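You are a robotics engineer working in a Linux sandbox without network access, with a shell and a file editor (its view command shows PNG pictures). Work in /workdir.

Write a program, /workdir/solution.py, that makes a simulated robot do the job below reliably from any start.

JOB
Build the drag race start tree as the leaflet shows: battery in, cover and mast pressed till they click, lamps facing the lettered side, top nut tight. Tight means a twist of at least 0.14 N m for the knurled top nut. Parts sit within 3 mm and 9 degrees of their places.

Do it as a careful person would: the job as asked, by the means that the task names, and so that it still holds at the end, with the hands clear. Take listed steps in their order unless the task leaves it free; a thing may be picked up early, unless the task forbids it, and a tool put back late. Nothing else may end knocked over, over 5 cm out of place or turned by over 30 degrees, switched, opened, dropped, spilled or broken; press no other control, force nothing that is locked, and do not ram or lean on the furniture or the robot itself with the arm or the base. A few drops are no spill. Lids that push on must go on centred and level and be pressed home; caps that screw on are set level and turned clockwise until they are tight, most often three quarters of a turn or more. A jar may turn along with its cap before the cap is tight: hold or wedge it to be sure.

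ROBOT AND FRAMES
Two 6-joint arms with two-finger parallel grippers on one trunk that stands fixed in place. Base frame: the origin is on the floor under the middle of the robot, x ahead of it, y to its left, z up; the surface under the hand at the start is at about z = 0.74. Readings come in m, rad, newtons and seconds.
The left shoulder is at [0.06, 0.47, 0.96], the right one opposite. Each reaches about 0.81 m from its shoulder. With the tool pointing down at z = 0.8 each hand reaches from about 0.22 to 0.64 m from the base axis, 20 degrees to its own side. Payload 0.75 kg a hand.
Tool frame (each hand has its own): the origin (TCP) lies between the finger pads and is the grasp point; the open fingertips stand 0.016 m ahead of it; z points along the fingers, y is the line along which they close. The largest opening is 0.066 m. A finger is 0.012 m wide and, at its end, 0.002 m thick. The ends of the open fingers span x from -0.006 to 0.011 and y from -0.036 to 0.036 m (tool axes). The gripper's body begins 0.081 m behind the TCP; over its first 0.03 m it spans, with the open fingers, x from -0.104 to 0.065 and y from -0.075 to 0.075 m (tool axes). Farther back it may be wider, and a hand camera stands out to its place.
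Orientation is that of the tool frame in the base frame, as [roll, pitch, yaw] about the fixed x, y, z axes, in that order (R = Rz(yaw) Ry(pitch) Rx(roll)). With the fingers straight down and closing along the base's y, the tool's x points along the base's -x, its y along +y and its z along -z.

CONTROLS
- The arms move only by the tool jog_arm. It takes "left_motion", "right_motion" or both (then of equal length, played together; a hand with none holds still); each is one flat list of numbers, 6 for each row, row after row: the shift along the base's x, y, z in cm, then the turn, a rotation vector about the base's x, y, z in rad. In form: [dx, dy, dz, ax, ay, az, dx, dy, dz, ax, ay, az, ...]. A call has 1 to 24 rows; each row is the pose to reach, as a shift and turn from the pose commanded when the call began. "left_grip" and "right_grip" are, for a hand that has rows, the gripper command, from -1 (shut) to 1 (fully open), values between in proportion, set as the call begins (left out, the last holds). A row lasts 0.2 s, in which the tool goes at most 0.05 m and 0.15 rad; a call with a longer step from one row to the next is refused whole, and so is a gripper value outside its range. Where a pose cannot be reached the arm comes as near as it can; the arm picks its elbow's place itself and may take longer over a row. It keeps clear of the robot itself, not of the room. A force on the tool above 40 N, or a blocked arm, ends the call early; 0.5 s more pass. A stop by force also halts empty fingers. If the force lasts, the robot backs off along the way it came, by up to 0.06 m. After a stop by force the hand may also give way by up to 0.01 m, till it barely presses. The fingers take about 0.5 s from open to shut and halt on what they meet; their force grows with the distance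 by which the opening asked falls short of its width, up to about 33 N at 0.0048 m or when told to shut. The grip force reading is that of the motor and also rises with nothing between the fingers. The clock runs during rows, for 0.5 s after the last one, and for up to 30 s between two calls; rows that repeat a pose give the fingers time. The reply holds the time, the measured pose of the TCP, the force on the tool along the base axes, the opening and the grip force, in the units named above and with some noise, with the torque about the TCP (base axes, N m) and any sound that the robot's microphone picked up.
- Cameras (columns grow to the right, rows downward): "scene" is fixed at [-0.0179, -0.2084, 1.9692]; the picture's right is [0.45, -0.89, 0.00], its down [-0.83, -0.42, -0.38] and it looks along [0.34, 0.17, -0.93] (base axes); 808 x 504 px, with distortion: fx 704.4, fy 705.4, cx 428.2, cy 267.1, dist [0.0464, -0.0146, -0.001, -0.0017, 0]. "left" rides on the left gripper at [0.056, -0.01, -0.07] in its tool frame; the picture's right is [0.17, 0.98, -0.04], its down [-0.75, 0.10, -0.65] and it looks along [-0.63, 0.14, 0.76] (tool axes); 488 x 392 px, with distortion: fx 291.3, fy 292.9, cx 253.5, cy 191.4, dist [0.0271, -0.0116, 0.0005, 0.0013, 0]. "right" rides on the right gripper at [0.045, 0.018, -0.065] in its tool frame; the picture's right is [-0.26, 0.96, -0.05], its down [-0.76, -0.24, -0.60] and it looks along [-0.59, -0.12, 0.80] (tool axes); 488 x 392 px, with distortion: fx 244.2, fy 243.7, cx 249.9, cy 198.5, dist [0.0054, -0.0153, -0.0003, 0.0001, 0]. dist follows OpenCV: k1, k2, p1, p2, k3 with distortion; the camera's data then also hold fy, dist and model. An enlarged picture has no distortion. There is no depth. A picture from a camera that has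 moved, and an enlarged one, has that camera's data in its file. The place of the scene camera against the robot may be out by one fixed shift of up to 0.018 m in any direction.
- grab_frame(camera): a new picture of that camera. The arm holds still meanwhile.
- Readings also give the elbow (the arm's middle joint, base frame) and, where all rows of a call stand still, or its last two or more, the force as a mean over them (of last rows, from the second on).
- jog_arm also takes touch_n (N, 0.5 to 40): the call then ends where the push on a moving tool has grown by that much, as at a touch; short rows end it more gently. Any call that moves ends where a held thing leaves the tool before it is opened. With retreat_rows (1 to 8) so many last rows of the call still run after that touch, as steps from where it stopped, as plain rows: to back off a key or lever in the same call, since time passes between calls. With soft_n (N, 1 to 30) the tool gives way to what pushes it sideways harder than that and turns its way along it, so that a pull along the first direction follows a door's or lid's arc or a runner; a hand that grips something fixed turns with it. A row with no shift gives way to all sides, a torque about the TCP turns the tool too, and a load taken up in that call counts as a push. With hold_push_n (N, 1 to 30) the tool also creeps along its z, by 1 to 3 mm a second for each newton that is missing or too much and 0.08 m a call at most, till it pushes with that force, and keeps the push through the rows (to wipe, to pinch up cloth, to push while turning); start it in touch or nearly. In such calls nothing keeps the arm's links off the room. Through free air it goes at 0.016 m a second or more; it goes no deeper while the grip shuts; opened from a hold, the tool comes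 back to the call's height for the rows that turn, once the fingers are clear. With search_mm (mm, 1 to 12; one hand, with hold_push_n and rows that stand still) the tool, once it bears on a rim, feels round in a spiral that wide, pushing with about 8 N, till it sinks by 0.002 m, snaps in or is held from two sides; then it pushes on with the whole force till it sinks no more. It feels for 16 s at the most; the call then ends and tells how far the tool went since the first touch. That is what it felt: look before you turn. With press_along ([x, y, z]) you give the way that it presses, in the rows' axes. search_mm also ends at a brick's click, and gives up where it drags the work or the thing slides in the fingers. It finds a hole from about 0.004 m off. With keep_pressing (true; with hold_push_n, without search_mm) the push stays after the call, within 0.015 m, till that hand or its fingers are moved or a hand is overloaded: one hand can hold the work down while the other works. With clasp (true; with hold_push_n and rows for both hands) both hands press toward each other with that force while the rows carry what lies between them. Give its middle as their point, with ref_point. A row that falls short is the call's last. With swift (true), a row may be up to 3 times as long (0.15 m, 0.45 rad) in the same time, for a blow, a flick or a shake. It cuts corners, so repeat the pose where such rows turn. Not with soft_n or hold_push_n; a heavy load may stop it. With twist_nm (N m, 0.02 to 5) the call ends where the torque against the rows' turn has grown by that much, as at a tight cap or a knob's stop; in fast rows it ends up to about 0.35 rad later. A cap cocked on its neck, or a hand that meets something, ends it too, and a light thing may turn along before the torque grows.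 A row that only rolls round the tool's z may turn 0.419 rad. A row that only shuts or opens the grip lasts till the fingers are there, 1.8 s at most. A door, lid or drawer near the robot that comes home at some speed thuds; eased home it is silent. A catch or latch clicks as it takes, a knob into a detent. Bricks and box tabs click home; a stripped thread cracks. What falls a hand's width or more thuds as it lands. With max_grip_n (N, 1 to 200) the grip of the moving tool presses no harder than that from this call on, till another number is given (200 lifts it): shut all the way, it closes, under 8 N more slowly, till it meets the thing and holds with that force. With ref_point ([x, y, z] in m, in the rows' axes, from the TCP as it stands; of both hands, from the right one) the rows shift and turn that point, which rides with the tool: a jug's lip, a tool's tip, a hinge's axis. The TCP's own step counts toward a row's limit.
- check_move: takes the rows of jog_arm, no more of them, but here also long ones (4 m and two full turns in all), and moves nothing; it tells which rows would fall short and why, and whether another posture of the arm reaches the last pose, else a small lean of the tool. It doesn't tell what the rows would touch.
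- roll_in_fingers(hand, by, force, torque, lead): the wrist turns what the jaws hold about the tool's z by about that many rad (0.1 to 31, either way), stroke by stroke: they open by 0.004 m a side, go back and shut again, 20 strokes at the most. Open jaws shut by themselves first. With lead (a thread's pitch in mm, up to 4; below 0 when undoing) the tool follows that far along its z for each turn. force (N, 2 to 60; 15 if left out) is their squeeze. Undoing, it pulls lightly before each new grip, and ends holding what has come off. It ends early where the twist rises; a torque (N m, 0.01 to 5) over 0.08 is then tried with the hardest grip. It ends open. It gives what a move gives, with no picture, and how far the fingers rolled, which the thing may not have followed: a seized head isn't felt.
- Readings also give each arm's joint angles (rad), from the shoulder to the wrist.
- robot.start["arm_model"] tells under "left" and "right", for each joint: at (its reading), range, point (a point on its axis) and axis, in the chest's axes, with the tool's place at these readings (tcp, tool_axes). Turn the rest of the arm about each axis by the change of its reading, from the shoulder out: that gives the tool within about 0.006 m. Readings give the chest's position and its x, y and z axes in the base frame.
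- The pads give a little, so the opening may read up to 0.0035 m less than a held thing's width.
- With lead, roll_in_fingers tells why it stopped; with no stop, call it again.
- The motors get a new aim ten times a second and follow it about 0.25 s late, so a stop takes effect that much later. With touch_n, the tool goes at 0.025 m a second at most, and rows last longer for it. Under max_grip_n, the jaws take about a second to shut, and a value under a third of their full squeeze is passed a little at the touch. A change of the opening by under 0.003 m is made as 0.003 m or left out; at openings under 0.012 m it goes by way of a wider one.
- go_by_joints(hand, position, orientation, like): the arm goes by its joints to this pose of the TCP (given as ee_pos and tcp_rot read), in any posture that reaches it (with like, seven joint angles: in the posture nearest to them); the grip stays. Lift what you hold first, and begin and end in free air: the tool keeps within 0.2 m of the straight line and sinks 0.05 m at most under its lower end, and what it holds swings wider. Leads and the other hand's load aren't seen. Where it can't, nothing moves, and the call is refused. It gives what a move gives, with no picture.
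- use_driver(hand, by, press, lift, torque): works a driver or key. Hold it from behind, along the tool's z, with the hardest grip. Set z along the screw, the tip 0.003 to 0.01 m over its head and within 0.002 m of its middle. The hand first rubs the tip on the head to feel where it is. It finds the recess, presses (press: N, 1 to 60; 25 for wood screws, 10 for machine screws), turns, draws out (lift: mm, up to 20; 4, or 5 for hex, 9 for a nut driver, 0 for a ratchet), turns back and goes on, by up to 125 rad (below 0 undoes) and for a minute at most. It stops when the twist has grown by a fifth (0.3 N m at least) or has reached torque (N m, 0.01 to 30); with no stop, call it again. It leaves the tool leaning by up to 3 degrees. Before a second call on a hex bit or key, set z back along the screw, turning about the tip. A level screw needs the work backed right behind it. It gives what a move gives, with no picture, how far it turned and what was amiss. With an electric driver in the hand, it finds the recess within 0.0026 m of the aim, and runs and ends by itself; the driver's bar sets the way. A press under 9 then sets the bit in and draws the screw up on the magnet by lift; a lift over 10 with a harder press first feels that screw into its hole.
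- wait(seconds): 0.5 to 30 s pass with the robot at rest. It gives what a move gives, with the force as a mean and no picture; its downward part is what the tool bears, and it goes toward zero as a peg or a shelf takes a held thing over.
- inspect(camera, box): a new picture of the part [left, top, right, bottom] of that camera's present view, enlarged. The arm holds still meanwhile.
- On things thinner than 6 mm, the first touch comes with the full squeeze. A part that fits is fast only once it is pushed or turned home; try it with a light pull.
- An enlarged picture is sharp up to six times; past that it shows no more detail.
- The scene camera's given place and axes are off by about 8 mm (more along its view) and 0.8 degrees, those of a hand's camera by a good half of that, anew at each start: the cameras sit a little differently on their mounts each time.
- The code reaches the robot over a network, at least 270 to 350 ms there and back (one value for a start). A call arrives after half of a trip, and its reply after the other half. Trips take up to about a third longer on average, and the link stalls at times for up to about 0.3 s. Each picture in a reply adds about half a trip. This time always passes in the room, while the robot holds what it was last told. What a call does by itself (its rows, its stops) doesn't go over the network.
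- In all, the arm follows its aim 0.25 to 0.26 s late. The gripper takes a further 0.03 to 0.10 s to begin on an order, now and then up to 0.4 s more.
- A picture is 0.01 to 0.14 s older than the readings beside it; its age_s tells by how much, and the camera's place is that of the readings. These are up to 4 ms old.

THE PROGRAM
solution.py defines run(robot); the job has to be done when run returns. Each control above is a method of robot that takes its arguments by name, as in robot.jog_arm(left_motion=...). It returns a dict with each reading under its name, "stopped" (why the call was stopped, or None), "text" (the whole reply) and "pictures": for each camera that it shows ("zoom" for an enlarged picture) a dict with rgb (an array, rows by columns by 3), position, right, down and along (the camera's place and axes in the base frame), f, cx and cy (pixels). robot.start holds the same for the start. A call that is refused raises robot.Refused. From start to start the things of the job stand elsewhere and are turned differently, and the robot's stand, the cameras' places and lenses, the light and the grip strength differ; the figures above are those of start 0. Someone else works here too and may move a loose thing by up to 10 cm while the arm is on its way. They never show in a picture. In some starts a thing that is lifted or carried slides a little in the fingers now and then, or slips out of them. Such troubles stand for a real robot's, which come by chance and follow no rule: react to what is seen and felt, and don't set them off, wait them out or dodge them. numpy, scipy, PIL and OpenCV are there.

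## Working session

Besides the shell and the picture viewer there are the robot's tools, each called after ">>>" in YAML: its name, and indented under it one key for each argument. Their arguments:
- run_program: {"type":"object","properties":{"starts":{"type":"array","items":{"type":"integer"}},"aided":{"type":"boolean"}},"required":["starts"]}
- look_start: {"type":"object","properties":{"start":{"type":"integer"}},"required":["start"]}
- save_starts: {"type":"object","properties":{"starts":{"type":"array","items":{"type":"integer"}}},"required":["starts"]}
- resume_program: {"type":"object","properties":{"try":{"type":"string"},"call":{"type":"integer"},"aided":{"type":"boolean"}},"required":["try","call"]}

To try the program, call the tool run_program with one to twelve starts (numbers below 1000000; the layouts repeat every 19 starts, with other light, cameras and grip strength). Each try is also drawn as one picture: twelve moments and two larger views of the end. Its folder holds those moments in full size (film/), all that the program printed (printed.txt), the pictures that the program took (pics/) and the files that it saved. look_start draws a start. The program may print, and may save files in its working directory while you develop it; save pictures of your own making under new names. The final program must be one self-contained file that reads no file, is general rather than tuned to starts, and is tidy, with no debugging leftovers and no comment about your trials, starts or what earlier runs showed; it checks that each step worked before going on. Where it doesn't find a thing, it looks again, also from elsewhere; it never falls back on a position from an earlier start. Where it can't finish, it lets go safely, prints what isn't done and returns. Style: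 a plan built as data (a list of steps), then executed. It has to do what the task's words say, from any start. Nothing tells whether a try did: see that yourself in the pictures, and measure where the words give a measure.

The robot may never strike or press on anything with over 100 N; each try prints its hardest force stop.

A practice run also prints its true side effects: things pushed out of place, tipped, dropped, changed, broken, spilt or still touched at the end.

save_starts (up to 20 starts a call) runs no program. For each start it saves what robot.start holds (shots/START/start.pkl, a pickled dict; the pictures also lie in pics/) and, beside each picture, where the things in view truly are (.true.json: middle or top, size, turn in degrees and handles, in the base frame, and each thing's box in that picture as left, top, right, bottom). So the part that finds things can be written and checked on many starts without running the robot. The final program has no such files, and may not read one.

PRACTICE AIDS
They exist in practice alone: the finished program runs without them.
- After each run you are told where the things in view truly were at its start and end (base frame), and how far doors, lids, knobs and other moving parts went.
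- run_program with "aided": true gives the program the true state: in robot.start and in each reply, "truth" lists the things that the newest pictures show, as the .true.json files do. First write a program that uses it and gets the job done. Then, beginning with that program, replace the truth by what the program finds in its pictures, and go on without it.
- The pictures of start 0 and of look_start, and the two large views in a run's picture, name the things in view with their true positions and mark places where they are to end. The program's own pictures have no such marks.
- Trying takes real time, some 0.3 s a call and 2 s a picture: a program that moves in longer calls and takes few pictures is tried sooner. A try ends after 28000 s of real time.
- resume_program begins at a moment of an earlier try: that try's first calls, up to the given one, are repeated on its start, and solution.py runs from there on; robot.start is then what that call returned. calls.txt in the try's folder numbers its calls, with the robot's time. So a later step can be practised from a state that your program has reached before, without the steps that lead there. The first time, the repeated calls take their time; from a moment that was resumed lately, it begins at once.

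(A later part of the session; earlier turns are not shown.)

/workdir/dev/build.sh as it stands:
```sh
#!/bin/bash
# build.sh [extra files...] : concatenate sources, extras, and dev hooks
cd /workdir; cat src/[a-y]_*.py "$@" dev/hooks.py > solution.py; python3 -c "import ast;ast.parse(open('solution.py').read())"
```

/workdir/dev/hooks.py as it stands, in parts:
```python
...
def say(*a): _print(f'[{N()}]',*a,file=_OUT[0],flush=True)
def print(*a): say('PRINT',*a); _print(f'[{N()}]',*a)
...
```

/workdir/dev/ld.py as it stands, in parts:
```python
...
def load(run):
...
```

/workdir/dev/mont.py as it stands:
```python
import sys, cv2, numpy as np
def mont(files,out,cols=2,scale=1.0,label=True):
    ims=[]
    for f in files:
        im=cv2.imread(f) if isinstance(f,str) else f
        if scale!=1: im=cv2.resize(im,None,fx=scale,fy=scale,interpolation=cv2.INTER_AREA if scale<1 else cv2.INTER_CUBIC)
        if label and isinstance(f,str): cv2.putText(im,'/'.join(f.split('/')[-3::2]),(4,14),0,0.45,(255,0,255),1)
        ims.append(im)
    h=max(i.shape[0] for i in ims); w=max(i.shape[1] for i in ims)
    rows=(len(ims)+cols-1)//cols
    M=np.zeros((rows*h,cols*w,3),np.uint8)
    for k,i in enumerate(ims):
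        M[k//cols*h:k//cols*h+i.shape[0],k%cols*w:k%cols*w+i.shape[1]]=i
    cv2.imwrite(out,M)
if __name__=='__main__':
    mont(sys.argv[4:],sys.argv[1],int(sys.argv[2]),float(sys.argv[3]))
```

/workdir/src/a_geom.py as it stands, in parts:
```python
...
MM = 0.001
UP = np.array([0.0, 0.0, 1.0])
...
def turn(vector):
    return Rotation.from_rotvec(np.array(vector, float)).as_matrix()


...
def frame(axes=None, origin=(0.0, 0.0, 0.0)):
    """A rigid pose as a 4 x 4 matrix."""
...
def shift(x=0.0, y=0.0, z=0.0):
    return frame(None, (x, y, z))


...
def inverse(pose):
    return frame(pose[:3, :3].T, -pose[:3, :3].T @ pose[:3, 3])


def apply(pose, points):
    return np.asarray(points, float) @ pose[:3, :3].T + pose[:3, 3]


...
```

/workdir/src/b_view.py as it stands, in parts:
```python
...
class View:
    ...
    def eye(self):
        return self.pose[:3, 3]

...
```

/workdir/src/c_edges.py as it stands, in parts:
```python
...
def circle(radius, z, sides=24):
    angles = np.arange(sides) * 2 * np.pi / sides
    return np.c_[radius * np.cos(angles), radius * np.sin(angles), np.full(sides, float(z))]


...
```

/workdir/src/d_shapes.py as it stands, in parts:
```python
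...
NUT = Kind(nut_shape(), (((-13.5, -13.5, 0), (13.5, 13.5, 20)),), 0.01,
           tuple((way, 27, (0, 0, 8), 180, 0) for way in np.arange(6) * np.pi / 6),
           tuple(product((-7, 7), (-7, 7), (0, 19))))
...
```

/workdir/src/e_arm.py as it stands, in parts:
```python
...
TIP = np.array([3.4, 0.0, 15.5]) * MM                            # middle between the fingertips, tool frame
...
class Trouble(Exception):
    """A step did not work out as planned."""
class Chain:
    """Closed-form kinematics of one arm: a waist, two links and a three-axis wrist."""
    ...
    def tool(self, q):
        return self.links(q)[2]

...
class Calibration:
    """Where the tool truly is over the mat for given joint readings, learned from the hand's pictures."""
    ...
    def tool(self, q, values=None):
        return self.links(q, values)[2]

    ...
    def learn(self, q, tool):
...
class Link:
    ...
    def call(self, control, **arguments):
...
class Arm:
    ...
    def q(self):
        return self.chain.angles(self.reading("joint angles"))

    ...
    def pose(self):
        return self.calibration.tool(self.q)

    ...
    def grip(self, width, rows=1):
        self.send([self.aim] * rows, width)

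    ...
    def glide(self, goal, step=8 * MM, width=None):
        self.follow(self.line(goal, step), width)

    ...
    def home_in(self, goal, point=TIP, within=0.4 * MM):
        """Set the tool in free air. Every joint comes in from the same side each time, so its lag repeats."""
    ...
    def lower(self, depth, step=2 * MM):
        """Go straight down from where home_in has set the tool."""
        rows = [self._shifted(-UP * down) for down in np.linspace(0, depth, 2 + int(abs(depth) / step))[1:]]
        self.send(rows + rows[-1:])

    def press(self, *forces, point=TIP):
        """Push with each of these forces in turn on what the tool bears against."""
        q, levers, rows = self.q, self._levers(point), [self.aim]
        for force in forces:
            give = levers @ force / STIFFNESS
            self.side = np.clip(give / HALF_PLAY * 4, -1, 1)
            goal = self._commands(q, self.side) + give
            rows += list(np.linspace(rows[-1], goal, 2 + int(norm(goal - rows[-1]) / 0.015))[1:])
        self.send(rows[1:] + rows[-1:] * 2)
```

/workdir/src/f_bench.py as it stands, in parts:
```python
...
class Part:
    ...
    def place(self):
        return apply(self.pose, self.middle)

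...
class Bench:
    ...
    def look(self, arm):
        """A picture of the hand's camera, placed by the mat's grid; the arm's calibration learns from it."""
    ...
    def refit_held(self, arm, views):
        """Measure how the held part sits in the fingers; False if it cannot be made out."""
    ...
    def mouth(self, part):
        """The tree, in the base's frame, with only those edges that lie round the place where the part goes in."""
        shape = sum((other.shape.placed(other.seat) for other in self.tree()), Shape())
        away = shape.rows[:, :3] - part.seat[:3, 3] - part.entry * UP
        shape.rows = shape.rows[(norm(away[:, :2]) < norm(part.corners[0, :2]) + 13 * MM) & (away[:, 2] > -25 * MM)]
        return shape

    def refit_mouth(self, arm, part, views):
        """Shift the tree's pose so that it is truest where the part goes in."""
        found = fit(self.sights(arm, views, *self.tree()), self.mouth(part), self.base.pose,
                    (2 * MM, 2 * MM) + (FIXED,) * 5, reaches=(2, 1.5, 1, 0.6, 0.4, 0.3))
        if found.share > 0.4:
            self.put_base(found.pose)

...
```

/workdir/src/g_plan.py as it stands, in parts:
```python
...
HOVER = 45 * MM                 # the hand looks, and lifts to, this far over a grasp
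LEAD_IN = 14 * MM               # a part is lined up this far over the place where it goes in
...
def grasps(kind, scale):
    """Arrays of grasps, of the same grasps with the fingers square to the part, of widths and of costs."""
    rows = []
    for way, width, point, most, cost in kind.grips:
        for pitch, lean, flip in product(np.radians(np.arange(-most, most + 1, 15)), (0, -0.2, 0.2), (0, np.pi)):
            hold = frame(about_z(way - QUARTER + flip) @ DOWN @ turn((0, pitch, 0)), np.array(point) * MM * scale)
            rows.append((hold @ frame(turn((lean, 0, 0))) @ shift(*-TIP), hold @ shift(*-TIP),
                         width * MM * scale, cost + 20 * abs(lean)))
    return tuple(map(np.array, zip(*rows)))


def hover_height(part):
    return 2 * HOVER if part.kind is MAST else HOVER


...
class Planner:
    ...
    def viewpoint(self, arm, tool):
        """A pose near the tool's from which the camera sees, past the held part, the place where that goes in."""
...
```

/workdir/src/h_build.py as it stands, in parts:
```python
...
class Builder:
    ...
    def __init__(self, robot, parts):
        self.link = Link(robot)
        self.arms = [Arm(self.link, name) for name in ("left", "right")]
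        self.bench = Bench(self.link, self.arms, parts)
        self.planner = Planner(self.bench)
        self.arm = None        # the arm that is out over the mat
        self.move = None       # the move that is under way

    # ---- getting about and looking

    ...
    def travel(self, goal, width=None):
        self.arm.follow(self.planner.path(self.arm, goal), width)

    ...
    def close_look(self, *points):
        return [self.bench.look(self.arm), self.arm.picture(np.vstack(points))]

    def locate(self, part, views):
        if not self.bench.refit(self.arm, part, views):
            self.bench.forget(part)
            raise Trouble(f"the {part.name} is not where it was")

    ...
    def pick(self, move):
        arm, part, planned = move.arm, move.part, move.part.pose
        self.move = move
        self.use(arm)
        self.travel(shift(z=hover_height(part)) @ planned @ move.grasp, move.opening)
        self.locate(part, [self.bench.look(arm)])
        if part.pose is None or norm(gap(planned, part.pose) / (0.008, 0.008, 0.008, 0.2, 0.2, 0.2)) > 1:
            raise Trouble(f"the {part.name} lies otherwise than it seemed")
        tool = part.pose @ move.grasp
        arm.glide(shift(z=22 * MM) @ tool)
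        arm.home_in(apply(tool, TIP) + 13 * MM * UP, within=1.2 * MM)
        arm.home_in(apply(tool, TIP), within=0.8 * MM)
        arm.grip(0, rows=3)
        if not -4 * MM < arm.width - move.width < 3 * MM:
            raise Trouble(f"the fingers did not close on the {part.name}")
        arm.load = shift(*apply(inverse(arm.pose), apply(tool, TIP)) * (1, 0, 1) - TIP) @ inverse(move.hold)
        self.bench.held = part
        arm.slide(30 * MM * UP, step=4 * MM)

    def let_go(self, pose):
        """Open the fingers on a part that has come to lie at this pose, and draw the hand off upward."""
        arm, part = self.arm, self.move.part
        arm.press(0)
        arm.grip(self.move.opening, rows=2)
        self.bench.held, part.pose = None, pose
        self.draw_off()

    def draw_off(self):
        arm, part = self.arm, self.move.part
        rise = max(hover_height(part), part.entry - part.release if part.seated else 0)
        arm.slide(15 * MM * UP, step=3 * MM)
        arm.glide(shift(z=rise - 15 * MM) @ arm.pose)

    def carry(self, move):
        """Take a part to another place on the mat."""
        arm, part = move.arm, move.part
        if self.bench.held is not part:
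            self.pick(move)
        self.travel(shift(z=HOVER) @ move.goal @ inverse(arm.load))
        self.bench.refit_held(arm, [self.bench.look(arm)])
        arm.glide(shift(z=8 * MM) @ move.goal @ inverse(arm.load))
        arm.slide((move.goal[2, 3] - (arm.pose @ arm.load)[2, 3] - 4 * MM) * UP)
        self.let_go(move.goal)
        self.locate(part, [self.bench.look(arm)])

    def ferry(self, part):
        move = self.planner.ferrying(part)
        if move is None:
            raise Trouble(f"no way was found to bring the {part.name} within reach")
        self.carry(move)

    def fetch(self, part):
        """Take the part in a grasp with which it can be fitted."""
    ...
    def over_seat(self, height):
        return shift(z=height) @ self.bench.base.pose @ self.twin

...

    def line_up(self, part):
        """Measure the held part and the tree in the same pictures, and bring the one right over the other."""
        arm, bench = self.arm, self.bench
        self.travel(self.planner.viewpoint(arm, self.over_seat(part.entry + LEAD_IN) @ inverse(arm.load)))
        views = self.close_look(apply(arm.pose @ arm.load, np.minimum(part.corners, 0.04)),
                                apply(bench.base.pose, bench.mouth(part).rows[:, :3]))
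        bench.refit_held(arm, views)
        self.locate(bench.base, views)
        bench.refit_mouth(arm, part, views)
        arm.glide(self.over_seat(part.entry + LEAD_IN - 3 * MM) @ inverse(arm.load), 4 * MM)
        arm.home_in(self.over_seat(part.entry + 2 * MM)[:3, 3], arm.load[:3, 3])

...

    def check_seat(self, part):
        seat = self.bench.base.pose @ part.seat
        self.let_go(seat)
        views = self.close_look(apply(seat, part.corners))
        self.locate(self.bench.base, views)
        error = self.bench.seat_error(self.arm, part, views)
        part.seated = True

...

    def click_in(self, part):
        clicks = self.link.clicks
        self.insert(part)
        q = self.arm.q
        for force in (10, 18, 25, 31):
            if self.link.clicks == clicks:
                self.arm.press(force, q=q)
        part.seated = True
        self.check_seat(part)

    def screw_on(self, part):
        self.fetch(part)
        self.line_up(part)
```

```bash
cd /workdir && cat src/c_edges.py
```

```text
# ---------------------------------------------------------------- edge models and their fit to pictures

class Shape:
    """The edges by which a thing is recognised and the convex solids that hide them; built in mm."""

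    def __init__(self, spacing=1.5):
        self.spacing = spacing
        self.rows = np.zeros((0, 11))
        self.solids = []

    def line(self, start, end, dark=(0, 0, 0), weight=1.0, radius=0.0):
        """A straight edge; dark points to its darker side. With a radius: the outline of a cylinder."""
        start, end = np.array(start, float), np.array(end, float)
        count = max(1, int(norm(end - start) / self.spacing))
        points = start + np.outer((np.arange(count) + 0.75) / (count + 0.5), end - start)
        rest = np.r_[unit(end - start), dark, weight, radius * MM]
        self.rows = np.vstack([self.rows, np.c_[points * MM, np.tile(rest, (count, 1))]])

    def loop(self, corners, inside=0, weight=1.0):
        """A closed outline whose inside is darker (-1), brighter (1) or either (0)."""
        for start, end in zip(corners, np.roll(corners, -1, 0)):
            self.line(start, end, inside * unit((start + end) / 2 - corners.mean(0)), weight)

    def solid(self, *outlines):
        planes = ConvexHull(np.vstack(outlines) * MM).equations
        self.solids.append(np.unique(planes.round(7), axis=0))

    def prism(self, lower, upper, weights=(1.0, 1.0, 1.0)):
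        """A solid between two outlines, with weights for its lower, rising and upper edges."""
        self.solid(lower, upper)
        self.loop(lower, weight=weights[0])
        self.loop(upper, weight=weights[2])
        for start, end in zip(lower, upper):
            self.line(start, end, weight=weights[1])
        self.rows = self.rows[self.rows[:, 9] > 0]

    def placed(self, pose=np.eye(4), scale=1.0):
        other = Shape()
        axes = pose[:3, :3].T
        other.rows = np.c_[apply(pose, self.rows[:, :3] * scale), self.rows[:, 3:6] @ axes,
                           self.rows[:, 6:9] @ axes, self.rows[:, 9], self.rows[:, 10] * scale]
        for planes in self.solids:
            normals = planes[:, :3] @ axes
            other.solids.append(np.c_[normals, planes[:, 3] * scale - normals @ pose[:3, 3]])
        return other

    def __add__(self, other):
        both = Shape()
        both.rows, both.solids = np.vstack([self.rows, other.rows]), self.solids + other.solids
        return both

    def seen(self, eye, pose, blockers=()):
        """The rows, in the thing's own frame, of the edge points that can be seen from the eye."""
        rows, local = self.rows.copy(), apply(inverse(pose), eye)
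        rows[:, :3] += rows[:, 10:] * unit(np.cross(rows[:, 3:6], rows[:, :3] - local))
        rows = rows[~hidden(local, rows[:, :3], self.solids, -0.1 * MM)]
        return rows[~hidden(eye, apply(pose, rows[:, :3]), blockers, 0.4 * MM)]


def rectangle(half_x, half_y, z, x=0.0, y=0.0):
    return np.array([[x + a * half_x, y + b * half_y, z] for a, b in ((-1, -1), (1, -1), (1, 1), (-1, 1))], float)


def circle(radius, z, sides=24):
    angles = np.arange(sides) * 2 * np.pi / sides
    return np.c_[radius * np.cos(angles), radius * np.sin(angles), np.full(sides, float(z))]


def hidden(eye, points, solids, margin):
    """Which points lie behind or in one of the solids, grown by the margin."""
    behind = np.zeros(len(points), bool)
    for planes in solids:
        rate = (points - eye) @ planes[:, :3].T
        cut = (margin - planes[:, :3] @ eye - planes[:, 3]) / np.where(np.abs(rate) < 1e-12, 1e-12, rate)
        enter = np.where(rate <= -1e-12, cut, 0.0).max(1, initial=0.0)
        behind |= enter < np.where(rate > -1e-12, cut, 1.0).min(1, initial=1.0)
    return behind


def outline(view, rows, pose):
    """Pixels of edge points, their normals toward the brighter side, and whether that side is known."""
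    pixels = view.project(apply(pose, rows[:, :3]))
    along = view.project(apply(pose, rows[:, :3] + 0.1 * MM * rows[:, 3:6])) - pixels
    normals = unit(along)[:, ::-1] * (1, -1)
    dark = ((view.project(apply(pose, rows[:, :3] + 0.1 * MM * rows[:, 6:9])) - pixels) * normals).sum(1)
    return pixels, np.where(dark[:, None] > 0, -normals, normals), rows[:, 6:9].any(1)


def without_grid(view, density):
    """The picture with thin bright lines taken out, on a scale that lifts the dark tones."""
    size = int(np.clip(2 * round(0.45 * density + 0.3) + 1, 3, 9))
    if ("plain", size) not in view.cache:
        opened = cv2.morphologyEx(cv2.GaussianBlur(view.rgb, (0, 0), 0.7), cv2.MORPH_OPEN,
                                  cv2.getStructuringElement(cv2.MORPH_ELLIPSE if size > 3 else cv2.MORPH_RECT, (size, size)))
        view.cache["plain", size] = np.log(opened.astype(np.float32) + 120)
    return view.cache["plain", size]


def edge_maps(view, density, slack):
    """For 16 signed and 8 unsigned directions, how near (within about slack mm) a matching edge is."""
    factor = min(1.0, round(1.3 / (slack * density), 2))
    if ("edges", factor) not in view.cache:
        image = cv2.resize(without_grid(view, density), None, fx=factor, fy=factor, interpolation=cv2.INTER_AREA)
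        gx, gy = cv2.Scharr(image, -1, 1, 0, scale=1 / 16), cv2.Scharr(image, -1, 0, 1, scale=1 / 16)
        size = np.sqrt((gx * gx + gy * gy).mean(2))
        angle = 0.5 * np.arctan2(2 * (gx * gy).sum(2), (gx * gx - gy * gy).sum(2))
        normal = np.dstack([np.cos(angle), np.sin(angle)])
        light = image.max(2)
        angle += np.pi * (cv2.Scharr(light, -1, 1, 0) * normal[..., 0] + cv2.Scharr(light, -1, 0, 1) * normal[..., 1] < 0)
        here = np.indices(size.shape, np.float32)[::-1].transpose(1, 2, 0)
        crest = size >= 0.95 * np.maximum(sample(size, here + normal), sample(size, here - normal))
        strength = crest * np.clip(np.log(np.maximum(size, 1e-6) / 0.012) / np.log(7), 0, 1)
        maps = np.zeros((24,) + size.shape, np.uint8)
        for k in range(16):
            match = (240 * strength * np.clip(2 - np.abs(wrap(angle - k * np.pi / 8)) / 0.24, 0, 1)).astype(np.uint8)
            near = cv2.dilate(match, np.ones((3, 3), np.uint8))
            maps[k] = match // 6 + near // 2 + cv2.dilate(near, np.ones((3, 3), np.uint8)) // 3
        maps[16:] = np.maximum(maps[:8], maps[8:16])
        maps[:, [0, -1]] = maps[:, :, [0, -1]] = 0
        view.cache["edges", factor] = maps
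    return view.cache["edges", factor], factor


def map_index(normals, signed):
    step = np.round(np.arctan2(normals[:, 1], normals[:, 0]) / (np.pi / 8)).astype(int)
    return np.where(signed, step % 16, 16 + step % 8)


def thinned(rows, count):
    """So many rows, drawn evenly by their weight."""
    total = np.cumsum(rows[:, 9])
    return rows[np.searchsorted(total, (np.arange(count) + 0.5) / count * total[-1])]


def matches(view, shape, pose, offsets, slack, blockers=(), count=120):
    """How well the picture bears out the thing at the pose moved by each offset, from 0 to 1."""
    rows = shape.seen(view.eye, pose, blockers)
    rows = rows[view.shows(apply(pose, rows[:, :3]))]
    if len(rows) < 8:
        return np.zeros(len(offsets))
    rows = thinned(rows, count)
    points = apply(pose, rows[:, :3])
    density = 1.25 ** round(np.log(view.pixels_per_mm(points.mean(0))) / np.log(1.25))
    maps, factor = edge_maps(view, density, slack)
    pixels = ((view.project(points + offsets[:, None]) + 0.5) * factor).astype(int)
    pixels = np.clip(pixels, 0, np.array(maps.shape[:0:-1]) - 1)
    return maps[map_index(*outline(view, rows, pose)[1:]), pixels[..., 1], pixels[..., 0]].mean(1) / 240


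def lattice(reach, step, first=(1, 0, 0), second=(0, 1, 0)):
    ticks = np.arange(-round(reach / step), round(reach / step) + 1) * step
    return (ticks[:, None, None] * np.array(first) + ticks[None, :, None] * np.array(second)).reshape(-1, 3)


def seek(view, shape, pose, reach, swing, plane=np.eye(3), blockers=()):
    """The best match among shifts along the plane's first two axes and turns about its third."""
    middle = apply(pose, shape.rows[:, :3].mean(0))
    size = norm(np.cross(apply(pose, shape.rows[:, :3]) - middle, plane[:, 2])).max()
    for slack in (1.6, 0.7):
        offsets = lattice(reach, slack * MM, plane[:, 0], plane[:, 1])
        step = 1.5 * slack * MM / size
        found = []
        for angle in np.arange(-round(swing / step), round(swing / step) + 1) * step:
            turned = shift(*middle) @ frame(turn(plane[:, 2] * angle)) @ shift(*-middle) @ pose
            scores = matches(view, shape, turned, offsets, slack, blockers) - 0.5 * norm(offsets) - 0.02 * abs(angle)
            found.append((scores.max(), offsets[scores.argmax()], turned))
        _, offset, turned = max(found, key=lambda entry: entry[0])
        pose, middle = shift(*offset) @ turned, middle + offset
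        reach, swing = min(reach, 2.1 * MM), min(swing, step)
    return pose


def sweep(view, shape, rest, low, high, period):
    """Poses in a rectangle of an overhead view at which a thing resting so may lie, the likeliest first."""
    maps, factor = edge_maps(view, 2.0, 1.6)
    middle = apply(rest, shape.rows[:, :3]).mean(0)
    size = norm((apply(rest, shape.rows[:, :3]) - middle)[:, :2]).max()
    step = MM / (view.pixels_per_mm(middle) * factor)
    half = int(np.clip(0.07 * view.eye[2], 0.025, 0.05) / step)
    windows = sliding_window_view(np.pad(maps, ((0, 0), (2 * half,) * 2, (2 * half,) * 2)), (2 * half + 1,) * 2, (1, 2))
    found = []
    for x, y in product(*(np.arange(a + half * step, b + half * step, 2 * half * step) for a, b in zip(low, high))):
        for yaw in np.arange(0, period, 3.5 * MM / size):
            pose = upright((x, y, 0), yaw) @ rest
            rows = shape.seen(view.eye, pose)
            pixels, normals, signed = outline(view, thinned(rows, 80), pose)
            pixels = np.clip(((pixels + 0.5) * factor).astype(int) + half, 0, np.array(windows.shape[2:0:-1]) - 1)
            scores = windows[map_index(normals, signed), pixels[:, 1], pixels[:, 0]].sum(0, np.int32)
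            for _ in range(2):
                i, j = np.unravel_index(scores.argmax(), scores.shape)
                found.append((scores[i, j], shift((half - i) * step, (half - j) * step) @ pose))
                scores[max(i - 12, 0):i + 12, max(j - 12, 0):j + 12] = 0
    return [pose for _, pose in sorted(found, key=lambda entry: -entry[0])]


def edge_offsets(view, image, pixels, normals, signed, reach):
    """How far along its normal each point's edge lies in the picture, and how distinct it is."""
    ticks = np.arange(-np.ceil(reach) - 2, np.ceil(reach) + 2.1, 0.5)
    sideways = normals[:, ::-1] * (1, -1)
    lines = pixels[:, None] + ticks[:, None] * normals[:, None]
    profile = sum(sample(image, lines + k * sideways[:, None], cv2.INTER_CUBIC) for k in (-2, -1, 0, 1, 2)) / 5
    rise = profile[:, 4:] - profile[:, :-4]
    size = np.sqrt((rise * rise).mean(2))
    size[signed[:, None] & (profile[:, 4:].max(2) < profile[:, :-4].max(2))] = 0
    inner, ticks = size[:, 1:-1], ticks[3:-3]
    peak = (inner >= size[:, :-2]) & (inner > size[:, 2:])
    merit = peak * np.sqrt(np.clip(inner - 0.006, 0, 0.12)) / (1 + (1.6 * ticks / reach) ** 2)
    each, best = np.arange(len(size)), merit.argmax(1)
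    before, top, after = (size[each, best + k] for k in range(3))
    fine = 0.25 * (after - before) / np.maximum(2 * top - before - after, 1e-9)
    return ticks[best] + np.clip(fine, -0.3, 0.3), (merit[each, best] > 0) * np.clip((top - 0.008) / 0.03, 0, 1)


@dataclass
class Fit:
    pose: np.ndarray
    scale: float
    share: float
    count: float


def fit(sights, shape, pose, loose, axes=np.eye(3), prior=None, reaches=(1.5, 1.0, 0.6, 0.4, 0.3)):
    """Refine a pose on (view, blockers) pairs, with one shape for all or a list of one for each.

    Loose is the prior's spread along the axes, about them, and in scale.
    """
    prior = pose if prior is None else prior
    shapes = shape if isinstance(shape, list) else [shape] * len(sights)
    middle = shapes[0].rows[:, :3].mean(0)
    basis = np.kron(np.eye(2), axes)
    scale, share, count = 1.0, 0.0, 0.0
    for reach in reaches:
        firmness = np.diag(1 / np.square(loose))
        pull = firmness @ np.r_[gap(pose @ shift(*middle), prior @ shift(*middle)) @ basis, 1 - scale]
        hits = count = 0.0
        for (view, blockers), shape in zip(sights, shapes):
            rows = shape.placed(scale=scale).seen(view.eye, pose, blockers)
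            rows = rows[view.shows(apply(pose, rows[:, :3]), 5)]
            if len(rows) < 4:
                continue
            points = apply(pose, rows[:, :3])
            density = view.pixels_per_mm(points.mean(0))
            pixels, normals, signed = outline(view, rows, pose)
            span = max(reach * density, 1.5)
            miss, distinct = edge_offsets(view, without_grid(view, density), pixels, normals, signed, span)
            arms = points - apply(pose, middle)
            moves = [a + 0 * arms for a in axes.T] + [np.cross(a, arms) for a in axes.T] + [points - pose[:3, 3]]
            slope = np.stack([((view.project(points + 1e-5 * m) - pixels) * normals).sum(1) for m in moves], 1) / 1e-5
            weight = rows[:, 9] * distinct / (1 + (miss / (0.5 * span)) ** 2) ** 2
            firmness += slope.T * weight @ slope
            pull += slope.T @ (weight * miss)
            hits += (rows[:, 9] * distinct * (np.abs(miss) < max(0.3 * density, 1.0))).sum()
            count += rows[:, 9].sum()
        step = np.linalg.solve(firmness, pull)
        pose = nudged(pose @ shift(*middle), basis @ step[:6]) @ shift(*-middle)
        scale, share = scale * (1 + step[6]), hits / max(count, 1.0)
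    return Fit(pose, scale, share, count)


FIXED = 1e-6
ON_TABLE = (0.01, 0.01, FIXED, FIXED, FIXED, 0.2, FIXED)
```

View /workdir/runs/012_start1/film.png

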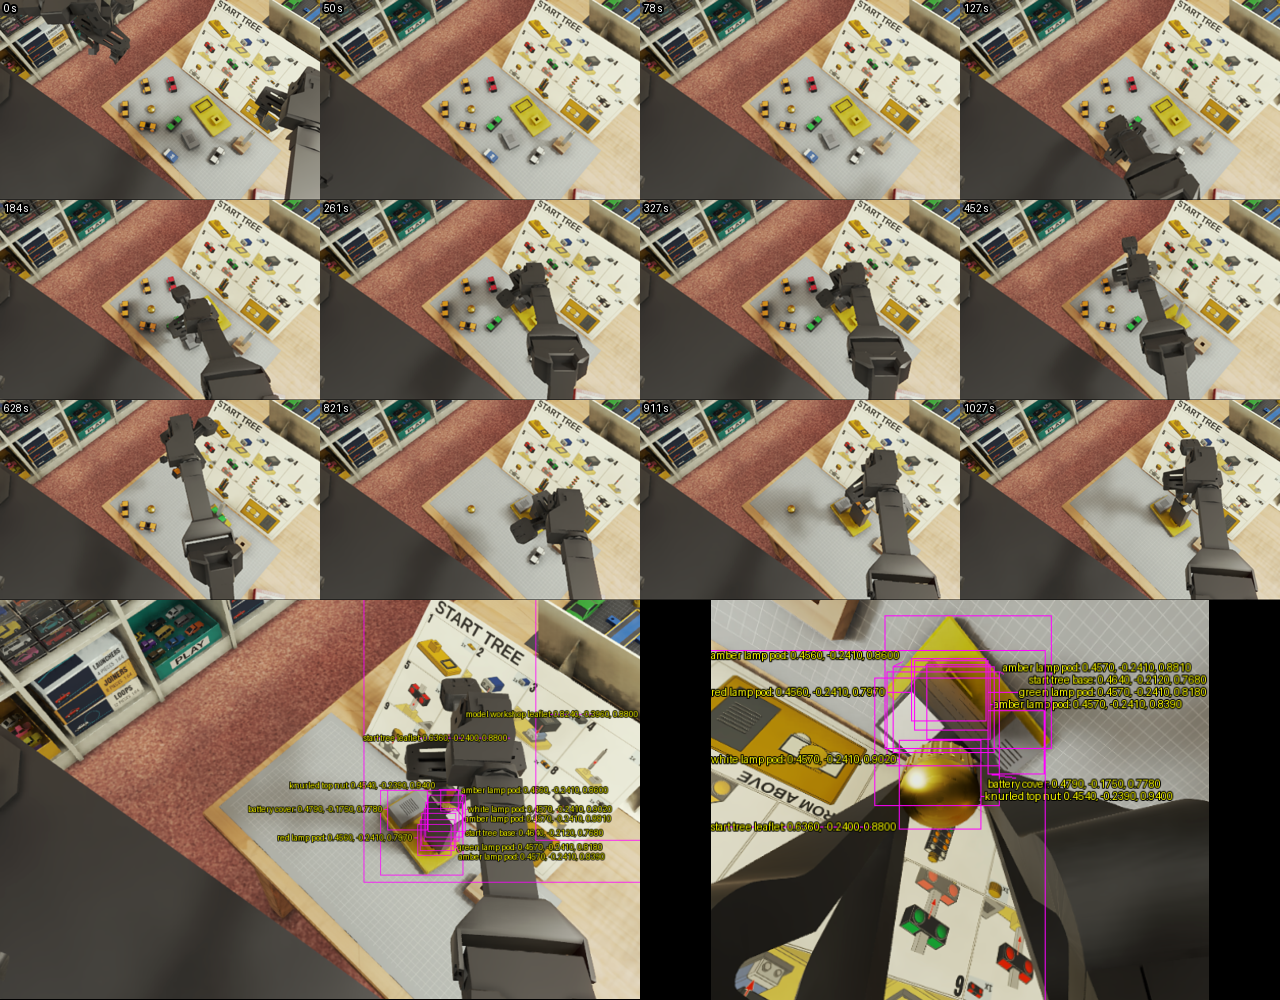

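View /workdir/runs/012_start1/dbg_0484_mouth.jpg

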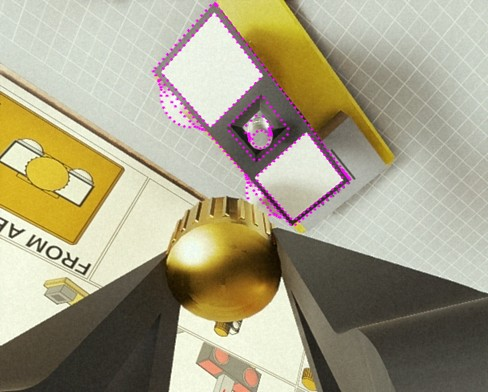

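```bash
cd /workdir && cat dev/common.py dev/ld.py && cat > dev/t21.py <<'E'
import sys,pickle,glob
exec(''.join(open(f).read() for f in sorted(glob.glob('/workdir/src/[a-y]_*.py'))))
np.set_printoptions(precision=2,suppress=True,linewidth=170)
d=sys.argv[1]
st=pickle.load(open(f'runs/{d}/states.pkl','rb')); start=pickle.load(open(f'runs/{d}/start.pkl','rb'))
s=st[max(st)]
for i,name in ((6,'left'),(7,'right')):
    c=s[i]
    if len(c['samples'])<6: continue
    ch=Chain(start['arm_model'][name],shift(*start['chest position']))
    Calibration.SPREAD[6:9]=0.005
    cal=Calibration(ch,c['stand']); cal.samples=c['samples'][:-1]; cal.values=c['values'].copy()
    for _ in range(3): cal.learn(*c['samples'][-1])
    print(name,len(cal.samples),'j6 range',np.ptp([q[5] for q,_ in cal.samples]))
    print(c['values'][6:12]*1000); print(cal.values[6:12]*1000, np.sqrt(np.diag(cal.doubt))[6:12]*1000)
m=start['arm_model']['right']
p=np.array(m['point'][-1]);a=np.array(m['axis'][-1]);t=np.array(m['tcp'])
print('tcp off axis',np.cross(t-p,a)*1000, a, m['tool_axes'])
E
OMP_NUM_THREADS=1 python3 dev/t21.py 012_start1
```

```text
import sys; sys.path.insert(0,'/workdir/dev')
from ld import *
from mont import mont
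import time
for _f in sorted(glob.glob('/workdir/src/[a-y]_*.py')): exec(compile(open(_f).read(),_f,'exec'))
def truth(log):
    T={}
    for n,kw,r in log[:25]:
        for t in r.get('truth',[]):
            if 'size' in t: T.setdefault((t['name'],round(t['centre'][0],2),round(t['centre'][1],2)),t)
    return list(T.values())
def toolpose(r,h): return frame(Rotation.from_euler('xyz',r[h+'_tcp_rot']).as_matrix(),r[h+'_ee_pos'])
import pickle, glob, json, os, cv2, numpy as np
np.set_printoptions(precision=4,suppress=True,linewidth=170)
def pic(f):
    p=json.load(open(f[:-4]+'.json')); p['rgb']=cv2.imread(f)[:,:,::-1].copy(); p['file']=f; return p
def load(run):
    log=pickle.load(open(run+'/log.pkl','rb'))
    files=sorted([f for f in glob.glob(run+'/pics/*.png') if not os.path.basename(f).startswith('000_')],key=lambda f:int(os.path.basename(f).split('_')[0]))
    k=0; last=log[0][2]; out=[]
    for i,(n,kw,r) in enumerate(log):
        if 'left_ee_pos' in r: last=r
        if i and r.get('pictures'):
            if k<len(files): out.append((i,kw,files[k],last))
            k+=1
    return log,out
right 27 j6 range 5.37
[-0.33  0.16  0.96  0.75  0.42 41.29]
[-0.26  0.16  3.19  0.74  0.14 41.15] [0.18 0.15 1.53 0.64 0.72 1.68]
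tcp off axis [ 0.03  0.04 -0.  ] [-0.02 -0.   -1.  ] [[-0.9998, -0.0005, 0.0196], [-0.0006, 1.0, -0.0049], [-0.0196, -0.0049, -0.9998]]
```

```bash
cd /workdir && dev/tr 012_start1 | awk -F'[][]' '($2>=46 && $2<=77)||($2>=175 && $2<=214)||($2>=229&&$2<=252)' | grep -v learn
```

```text
[46] refit battery True 0.89/188 [-0.1 -0.2 -0. 0. 0. -0.2]
[49] home_in 2 calls [0.41 1.09 -0.8]
[52] home_in 3 calls [0.3 0.37 -0.46]
[54] picked w 25.2
[59] held battery 0.85/291 [-1.5 -0.1 0.2 -0. -0.3 -0.2]
[59] refit base True 0.81/319 [0.1 -0.2 -0. -0. -0. 0.]
[59] mouth 0.85/250 [-0. -0. -0.]
[70] home_in 10 calls [0.7 -0.35 2.37]
[71] slide [0.4 1.5 1.7 0.6 -0.9 -0.2] F [0.9 -0.3 11.3] w 25.2
[72] press 0 [0. 1.2 1.7 0.5 -0.8 -0.1] F [-8.2 -5.6 0.8] w 25.2
[77] refit base True 0.62/981 [-0. 0.5 0. 0. -0. 0.2]
[77] SEAT battery 0.79/376 0.41/377 [0.5 -0.2 0.8 -0.2 -1.2 -0.4]
[77] ===== press the cover on till it clicks t=173
[77] PICK cover right w39 tilt0 cost1.2
[175] refit mast True 0.76/244 [0.6 -0.1 -0. -0. 0. -0.2]
[179] home_in 3 calls [-0.31 0.04 -0.42]
[184] home_in 5 calls [0.02 -0.22 0.85]
[186] picked w 10.9
[189] held mast 0.71/341 [-1.6 1.1 -0.3 -0.7 -1.9 -0.2]
[189] refit base True 0.90/534 [-0.2 0.2 -0. 0. -0. -0.4]
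[189] mouth 0.93/206 [0. 0. 0.]
[201] home_in 11 calls [0. -0.39 2.23]
[202] slide [-0.6 0.9 11.6 0.6 -0.9 -0.] F [-0.3 0.1 3.6] w 10.9
[203] slide [-0.4 1.1 3.8 0.5 -0.8 -0.] F [-0.2 0.3 3.3] w 10.9
[204] slide [0.6 1.4 1.4 0.6 -1. 0.1] F [1.2 -0.5 11.2] w 10.9
[205] press 10 [0.7 1.5 1.1 0.7 -1.1 0.1] F [1.7 0.4 13.4] w 10.9
[206] !jog_arm: None | heard: snap
[206] press 18 [0.4 1.5 -0. 0.9 -1. -0.1] F [-0.9 -0.3 18.1] w 10.9
[207] press 25 [0.1 1.2 -0.9 0.8 -0.9 -0.1] F [5.7 2.8 23.9] w 10.9
[208] press 31 [0.9 1.2 -0.9 0.8 -1. -0.] F [5.8 2.3 29.5] w 10.9
[209] press 0 [0.4 1.5 -0. 0.9 -1. -0.1] F [-1.3 -0.8 0.3] w 10.9
[214] refit base True 0.79/1264 [0. -0.1 -0. 0. 0. 0.]
[214] SEAT mast 0.81/490 0.74/496 [-0.5 -0.5 -0.3 -0.3 0.3 -0.4]
[214] ===== slide on lamp pod 1 (red) t=443
[214] PICK red pod right w22 tilt15 cost3.2
[229] held red pod 0.96/518 [0.2 -0.2 0.5 -0.2 -0.4 -0.]
[229] refit base True 0.61/291 [0.8 -0.3 -0. 0. 0. -1.1]
[229] mouth 0.56/156 [0.1 -0.1 -0.]
[242] home_in 12 calls [1.48 0.79 3.85]
[243] slide [-1.6 -0.9 129.2 -0. 0.2 0.1] F [5.2 3.8 0.6] w 21.1
[244] slide [-1.2 -0.5 123.3 0.2 -0. 0.3] F [4.4 2.3 1.] w 21.1
[245] slide [-0.3 -0.3 116.8 0.5 -0.4 0.5] F [0.7 1. 3.9] w 21.1
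[246] slide [-0.1 -0.1 47.2 0.5 -0.2 0.8] F [0.1 0.8 4.1] w 21.1
[247] press 0 [-0.1 -0.2 46.7 0.4 -0.2 0.7] F [-1. -0.2 -0.6] w 21.1
[252] refit base True 0.71/945 [-0.4 0.3 -0. 0. 0. 0.1]
[252] SEAT red pod 0.94/414 0.94/414 [-0.3 -0.1 -0.7 0. 0.2 0.6]
[252] ===== slide on lamp pod 2 (green) t=518
[252] PICK green pod right w22 tilt0 cost1.2
```

```bash
cd /workdir && python3 - <<'E'
import re
s=open('src/h_build.py').read()
a=s.index('        tool = part.pose @ move.grasp\n'); b=s.index('    def ferry(self, part):')
s=s[:a]+'''        tool = part.pose @ move.grasp
        arm.glide(shift(z=22 * MM) @ tool)
        arm.home_in(shift(z=16 * MM) @ tool, within=0.8 * MM)
        arm.sink_to(tool[2, 3])
        arm.grip(0, rows=3)
        if not -4 * MM < arm.width - move.width < 3 * MM:
            raise Trouble(f"the fingers did not close on the {part.name}")
        arm.load = shift(*apply(inverse(arm.pose), apply(tool, TIP)) * (1, 0, 1) - TIP) @ inverse(move.hold)
        self.bench.held = part
        arm.glide(shift(z=30 * MM) @ arm.pose, 4 * MM)

    def let_go(self, pose):
        """Open the fingers on a part that has come to lie at this pose, and draw the hand off upward."""
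        arm, part = self.arm, self.move.part
        arm.press(0 * UP)
        arm.grip(self.move.opening, rows=2)
        self.bench.held, part.pose = None, pose
        self.draw_off()

    def draw_off(self):
        arm, part = self.arm, self.move.part
        rise = max(hover_height(part), part.entry - part.release if part.seated else 0)
        arm.glide(shift(z=rise) @ arm.pose, 6 * MM)

    def carry(self, move):
        """Take a part to another place on the mat."""
        arm, part = move.arm, move.part
        if self.bench.held is not part:
            self.pick(move)
        self.travel(shift(z=HOVER) @ move.goal @ inverse(arm.load))
        self.bench.refit_held(arm, [self.bench.look(arm)])
        arm.glide(shift(z=8 * MM) @ move.goal @ inverse(arm.load))
        arm.lower((arm.pose @ arm.load)[2, 3] - move.goal[2, 3] + 3 * MM)
        self.let_go(move.goal)
        self.locate(part, [self.bench.look(arm)])

'''+s[b:]
a=s.index('    def line_up(self, part):'); b=s.index('    def check_seat(self, part):')
s=s[:a]+'''    def measure(self, part):
        """Find the held part and the place where it goes in from the same pictures."""
        arm, bench = self.arm, self.bench
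        self.travel(self.planner.viewpoint(arm, self.over_seat(part.entry + LEAD_IN) @ inverse(arm.load)))
        views = self.close_look(apply(arm.pose @ arm.load, np.minimum(part.corners, 0.04)),
                                apply(bench.base.pose, bench.mouth(part).rows[:, :3]))
        bench.refit_held(arm, views)
        self.locate(bench.base, views)
        bench.refit_mouth(arm, part, views)

    def line_up(self, pose):
        arm = self.arm
        arm.glide(shift(z=6 * MM) @ pose @ inverse(arm.load), 5 * MM)
        arm.home_in(pose @ inverse(arm.load), arm.load[:3, 3])

    def work_down(self, height):
        """Lower the held part to this height, rocking it where it catches; False if it stays caught."""
        arm = self.arm
        arm.lower(self.height - height + 1.5 * MM)
        for sideways in (1.0, 1.8):
            if self.height > height + 1.5 * MM:
                arm.press(*circle(sideways, -4, 8), -3 * UP, point=arm.load[:3, 3])
        return self.height < height + 1.5 * MM

    def insert(self, part):
        """Take the part and lower it into its place."""
        self.fetch(part)
        self.measure(part)
        arm, depth = self.arm, min(part.entry - MM, 21 * MM)
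        self.line_up(self.over_seat(part.entry + 3 * MM))
        for goal in np.linspace(part.entry, part.entry - depth, 2 + int(depth / (8 * MM)))[1:]:
            if not self.work_down(goal):
                arm.press(0 * UP)
                arm.glide(shift(z=part.entry + LEAD_IN - self.height) @ arm.pose, 3 * MM)
                raise Trouble(f"the {part.name} did not go in")
        if self.height > part.release + 2 * MM:
            arm.lower(self.height - part.release + 2 * MM, 5 * MM)

'''+s[b:]
a=s.index('    def click_in(self, part):')
s=s[:a]+'''    def click_in(self, part):
        clicks = self.link.clicks
        self.insert(part)
        for force in (10, 18, 25, 31, 35):
            if self.link.clicks == clicks:
                self.arm.press(-force * UP)
        part.seated = True
        self.check_seat(part)

    def screw_on(self, part):
        self.fetch(part)
        self.measure(part)
        self.line_up(self.over_seat(part.entry + 3 * MM))
'''
s=s.replace('''        self.move = None       # the move that is under way
''','''        self.move = None       # the move that is under way
        self.twin = np.eye(4)  # the seat, in the base's frame, that the held part is bound for
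''')
open('src/h_build.py','w').write(s)
s=open('src/e_arm.py').read()
s=s.replace('''    def press(self, *forces''','''    def sink_to(self, height):
        for _ in range(2):
            if self.pose[2, 3] > height + 0.8 * MM:
                self.lower(self.pose[2, 3] - height, 3 * MM)

    def press(self, *forces''')
open('src/e_arm.py','w').write(s)
s=open('src/g_plan.py').read()
s=s.replace('''    rows = []
    for way, width''','''    rows = []
    back = shift(*-TIP * (0.2 if kind is NUT else 1, 1, 1))      # the nut has to lie on the wrist's own axis
    for way, width''').replace('''            rows.append((hold @ frame(turn((lean, 0, 0))) @ shift(*-TIP), hold @ shift(*-TIP),
                         width * MM * scale, cost + 20 * abs(lean)))''','''            rows.append((hold @ frame(turn((lean, 0, 0))) @ back, hold @ back, width * MM * scale, cost + 20 * abs(lean)))''')
open('src/g_plan.py','w').write(s)
s=open('src/d_shapes.py').read()
s=s.replace("(way, 27, (0, 0, 8), 180, 0)","(way, 27, (0, 0, 4.5), 180, 0)")
open('src/d_shapes.py','w').write(s)
E
cat > dev/e1.py <<'E'
RESUME=('012_start1',466)
def experiment(b,plan):
    part=plan[-1].part
    b.screw_on(part)
    arm=b.arm; bench=b.bench
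    for k in range(4):
        h=b.height
        arm.lower(4*MM)
        if h-b.height<1.5*MM: break
    bench.look(arm)
    say('q',arm.q)
    r=b.link.call('roll_in_fingers',hand=arm.name,by=6.0,force=15,lead=1.0)
    say(r['text']); say('q',arm.q,'h',b.height*1000)
    bench.look(arm)
E
dev/build.sh dev/e1.py
```

```text
(no output)
```

>>> resume_program:
  try: "012_start1"
  call: 466

```text
start 1: the program ran to its end; ended at 1092 s after 25 calls; force stops 0; side effects: tree mast is still touched; picture: runs/016_start1/film.png
truly, at the start (base frame, m): start tree base middle [0.464, -0.212, 0.768], turned 68.0 degrees; block battery middle [0.264, -0.178, 0.758], turned 173.0 degrees; red lamp pod middle [0.488, -0.027, 0.759], turned -131.0 degrees; green lamp pod middle [0.364, -0.122, 0.759], turned 171.0 degrees; amber lamp pod middle [0.426, 0.048, 0.759], turned -131.0 degrees; amber lamp pod middle [0.307, 0.054, 0.759], turned -141.0 degrees; amber lamp pod middle [0.3, -0.055, 0.759], turned -66.0 degrees; white lamp pod middle [0.353, -0.307, 0.759], turned -1.0 degrees; battery cover middle [0.348, -0.202, 0.76], turned -29.0 degrees; square mast middle [0.429, -0.354, 0.833], turned -100.0 degrees; knurled top nut middle [0.364, -0.024, 0.759], turned 11.0 degrees; boxed car middle [0.328, -0.501, 0.762], turned -68.0 degrees; start tree leaflet middle [0.636, -0.24, 0.88], turned -99.0 degrees; flat teal box left side middle [0.346, -0.666, 0.749], turned to 0.0 degrees (shut 90.0, open 0.0); flat teal box left back ear middle [0.435, -0.682, 0.749], turned to 0.0 degrees (shut 90.0, open 0.0); flat teal box left lid wing middle [0.521, -0.706, 0.749], turned to 0.0 degrees (shut 90.0, open 0.0)
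truly, at the end (base frame, m): start tree base middle [0.464, -0.212, 0.768], turned 68.0 degrees; red lamp pod middle [0.456, -0.241, 0.797], turned 69.0 degrees; green lamp pod middle [0.457, -0.241, 0.818], turned 69.0 degrees; amber lamp pod middle [0.457, -0.241, 0.839], turned 68.0 degrees; amber lamp pod middle [0.457, -0.241, 0.881], turned 67.0 degrees; amber lamp pod middle [0.456, -0.241, 0.86], turned 67.0 degrees; white lamp pod middle [0.457, -0.241, 0.902], turned 67.0 degrees; battery cover middle [0.479, -0.175, 0.778], turned 69.0 degrees; square mast middle [0.453, -0.239, 0.846], turned -22.0 degrees; knurled top nut middle [0.461, -0.302, 0.759], turned -5.0 degrees; start tree leaflet middle [0.636, -0.24, 0.88], turned -99.0 degrees; boxed car middle [0.328, -0.501, 0.762], turned -68.0 degrees; model workshop leaflet middle [0.824, -0.396, 0.88], turned 80.0 degrees
truly, parts that move: flat teal box left side turns from 90 (shut) to 0 (open) degrees: 0 at the start, 0 to 0 on the way, 0 at the end; flat teal box left back ear turns from 90 (shut) to 0 (open) degrees: 0 at the start, 0 to 0 on the way, 0 at the end; flat teal box left lid wing turns from 90 (shut) to 0 (open) degrees: 0 at the start, 0 to 0 on the way, 0 at the end; flat teal box left front ear turns from 90 (shut) to 0 (open) degrees: -0 at the start, -0 to -0 on the way, -0 at the end
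[491] END real 215 s cpu 3 s pics 5
```

```bash
cd /workdir && dev/tr | cut -c1-260; ls runs/016_start1 runs/016_start1/pics; cat dev/mont.py
```

```text
[466] PICK nut right w26 tilt0 cost1.6
[469] learn [0.3 -0.2 0.2 -0.1 0.1 -0.1] unc 0.4
[469] refit nut True 0.93/51 [-0.2 0.1 0. 0. -0. -4.8]
[472] home_in 2 calls [-0.1 -0.7 -0.9 -0.3 0.1 0.]
[476] picked w 24.7
[478] learn [0.9 -0.5 -0.6 0. 0.3 0.1] unc 0.4
[479] held nut 0.83/84 [-0.4 0.1 1.1 -0.1 -0.7 -0.]
[479] refit base True 0.65/1589 [-1.4 0.2 -0. -0. 0. 1.2]
[479] mouth 0.61/639 [0.4 -0. -0.]
[486] home_in 6 calls [0.3 1.2 0.1 0.1 0.2 -0.1]
[487] lower [-0.9 0.9 11.1 0.1 0.2 -0.1] F [0.6 0.6 2.8] w 24.7
[488] lower [-0.1 1.5 10.5 0.3 -0. -0.1] F [6. 1. 10.4] w 24.7
[489] learn [-0.1 0.4 0.7 0. -0. -0.] unc 0.3
[489] q [0.52 0.57 1.25 0.02 1.32 -0.18]
[490] !roll_in_fingers: the grip shut on nothing | heard: thud / fingers rolled: 2.793 / strokes: 2 / stopped: the grip shut on nothing
[490] time: 1090.8
left_ee_pos: [-0.1101, 0.0369, 1.0349]
left_tcp_rot: [-3.101, -0.059, 1.889]
left_ft_force: [2.6, 7.9, -3.2]
left_mean force: [3.26, 7.52, -2.71]
left_moment: [-0.07, -0.01, -0.01]
left_width: 0.066
left_grip_force: 0.0
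left_joint angles: [1.916, 0.394, 0.0, 1.11, 0.07, 1.66, 0.668]
left_elbow: [0.0018, 0.3098, 1.2139]
right_ee_pos: [0.4557, -0.2384, 0.9389]
right_tcp_rot: [3.117, -0.028, -2.997]
right_ft_force: [3.9, 1.9, 3.4]
right_mean force: [1.6, 0.82, 2.24]
right_moment: [-0.14, 0.13, 0.01]
right_width: 0.0042
right_grip_force: 17.4
right_joint angles: [0.515, 0.4, 0.0, 1.424, 0.033, 1.337, 0.361]
right_elbow: [0.2091, -0.3851, 1.2129]
chest position: [0.0001, 0.0002, 0.9602]
chest axes: [[1.0, 0.0, 0.0], [0.0, 1.0, 0.0], [0.0, 0.0, 1.0]]
heard: thud
fingers rolled: 2.793
strokes: 2
stopped: the grip shut on nothing
[490] q [0.51 0.6 1.23 0.03 1.34 0.36] h 4.748003857639571
[491] learn [-1.1 -0.5 0.5 0. -0.4 -0.1] unc 0.3
[491] PRINT END real 215 s cpu 3 s pics 5
runs/016_start1:
calls.txt
dbg_0469_refit_nut.jpg
dbg_0479_held.jpg
dbg_0479_mouth.jpg
dbg_0479_refit_base.jpg
film
film.png
log.pkl
pics
printed.txt
solution.py
start.pkl
states.pkl
trace.txt

runs/016_start1/pics:
520_zoom.json
520_zoom.png
523_zoom.json
523_zoom.png
533_zoom.json
533_zoom.png
534_zoom.json
534_zoom.png
544_zoom.json
544_zoom.png
547_zoom.json
547_zoom.png
import sys, cv2, numpy as np
def mont(files,out,cols=2,scale=1.0,label=True):
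    ims=[]
    for f in files:
        im=cv2.imread(f) if isinstance(f,str) else f
        if scale!=1: im=cv2.resize(im,None,fx=scale,fy=scale,interpolation=cv2.INTER_AREA if scale<1 else cv2.INTER_CUBIC)
        if label and isinstance(f,str): cv2.putText(im,'/'.join(f.split('/')[-3::2]),(4,14),0,0.45,(255,0,255),1)
        ims.append(im)
    h=max(i.shape[0] for i in ims); w=max(i.shape[1] for i in ims)
    rows=(len(ims)+cols-1)//cols
    M=np.zeros((rows*h,cols*w,3),np.uint8)
    for k,i in enumerate(ims):
        M[k//cols*h:k//cols*h+i.shape[0],k%cols*w:k%cols*w+i.shape[1]]=i
    cv2.imwrite(out,M)
if __name__=='__main__':
    mont(sys.argv[4:],sys.argv[1],int(sys.argv[2]),float(sys.argv[3]))
```

```bash
cd /workdir && R=runs/016_start1; python3 dev/mont.py tmp/m.png 3 0.85 $R/dbg_0469_refit_nut.jpg $R/dbg_0479_held.jpg $R/dbg_0479_mouth.jpg $R/pics/544_zoom.png $R/pics/547_zoom.png
```

```text
(no output)
```

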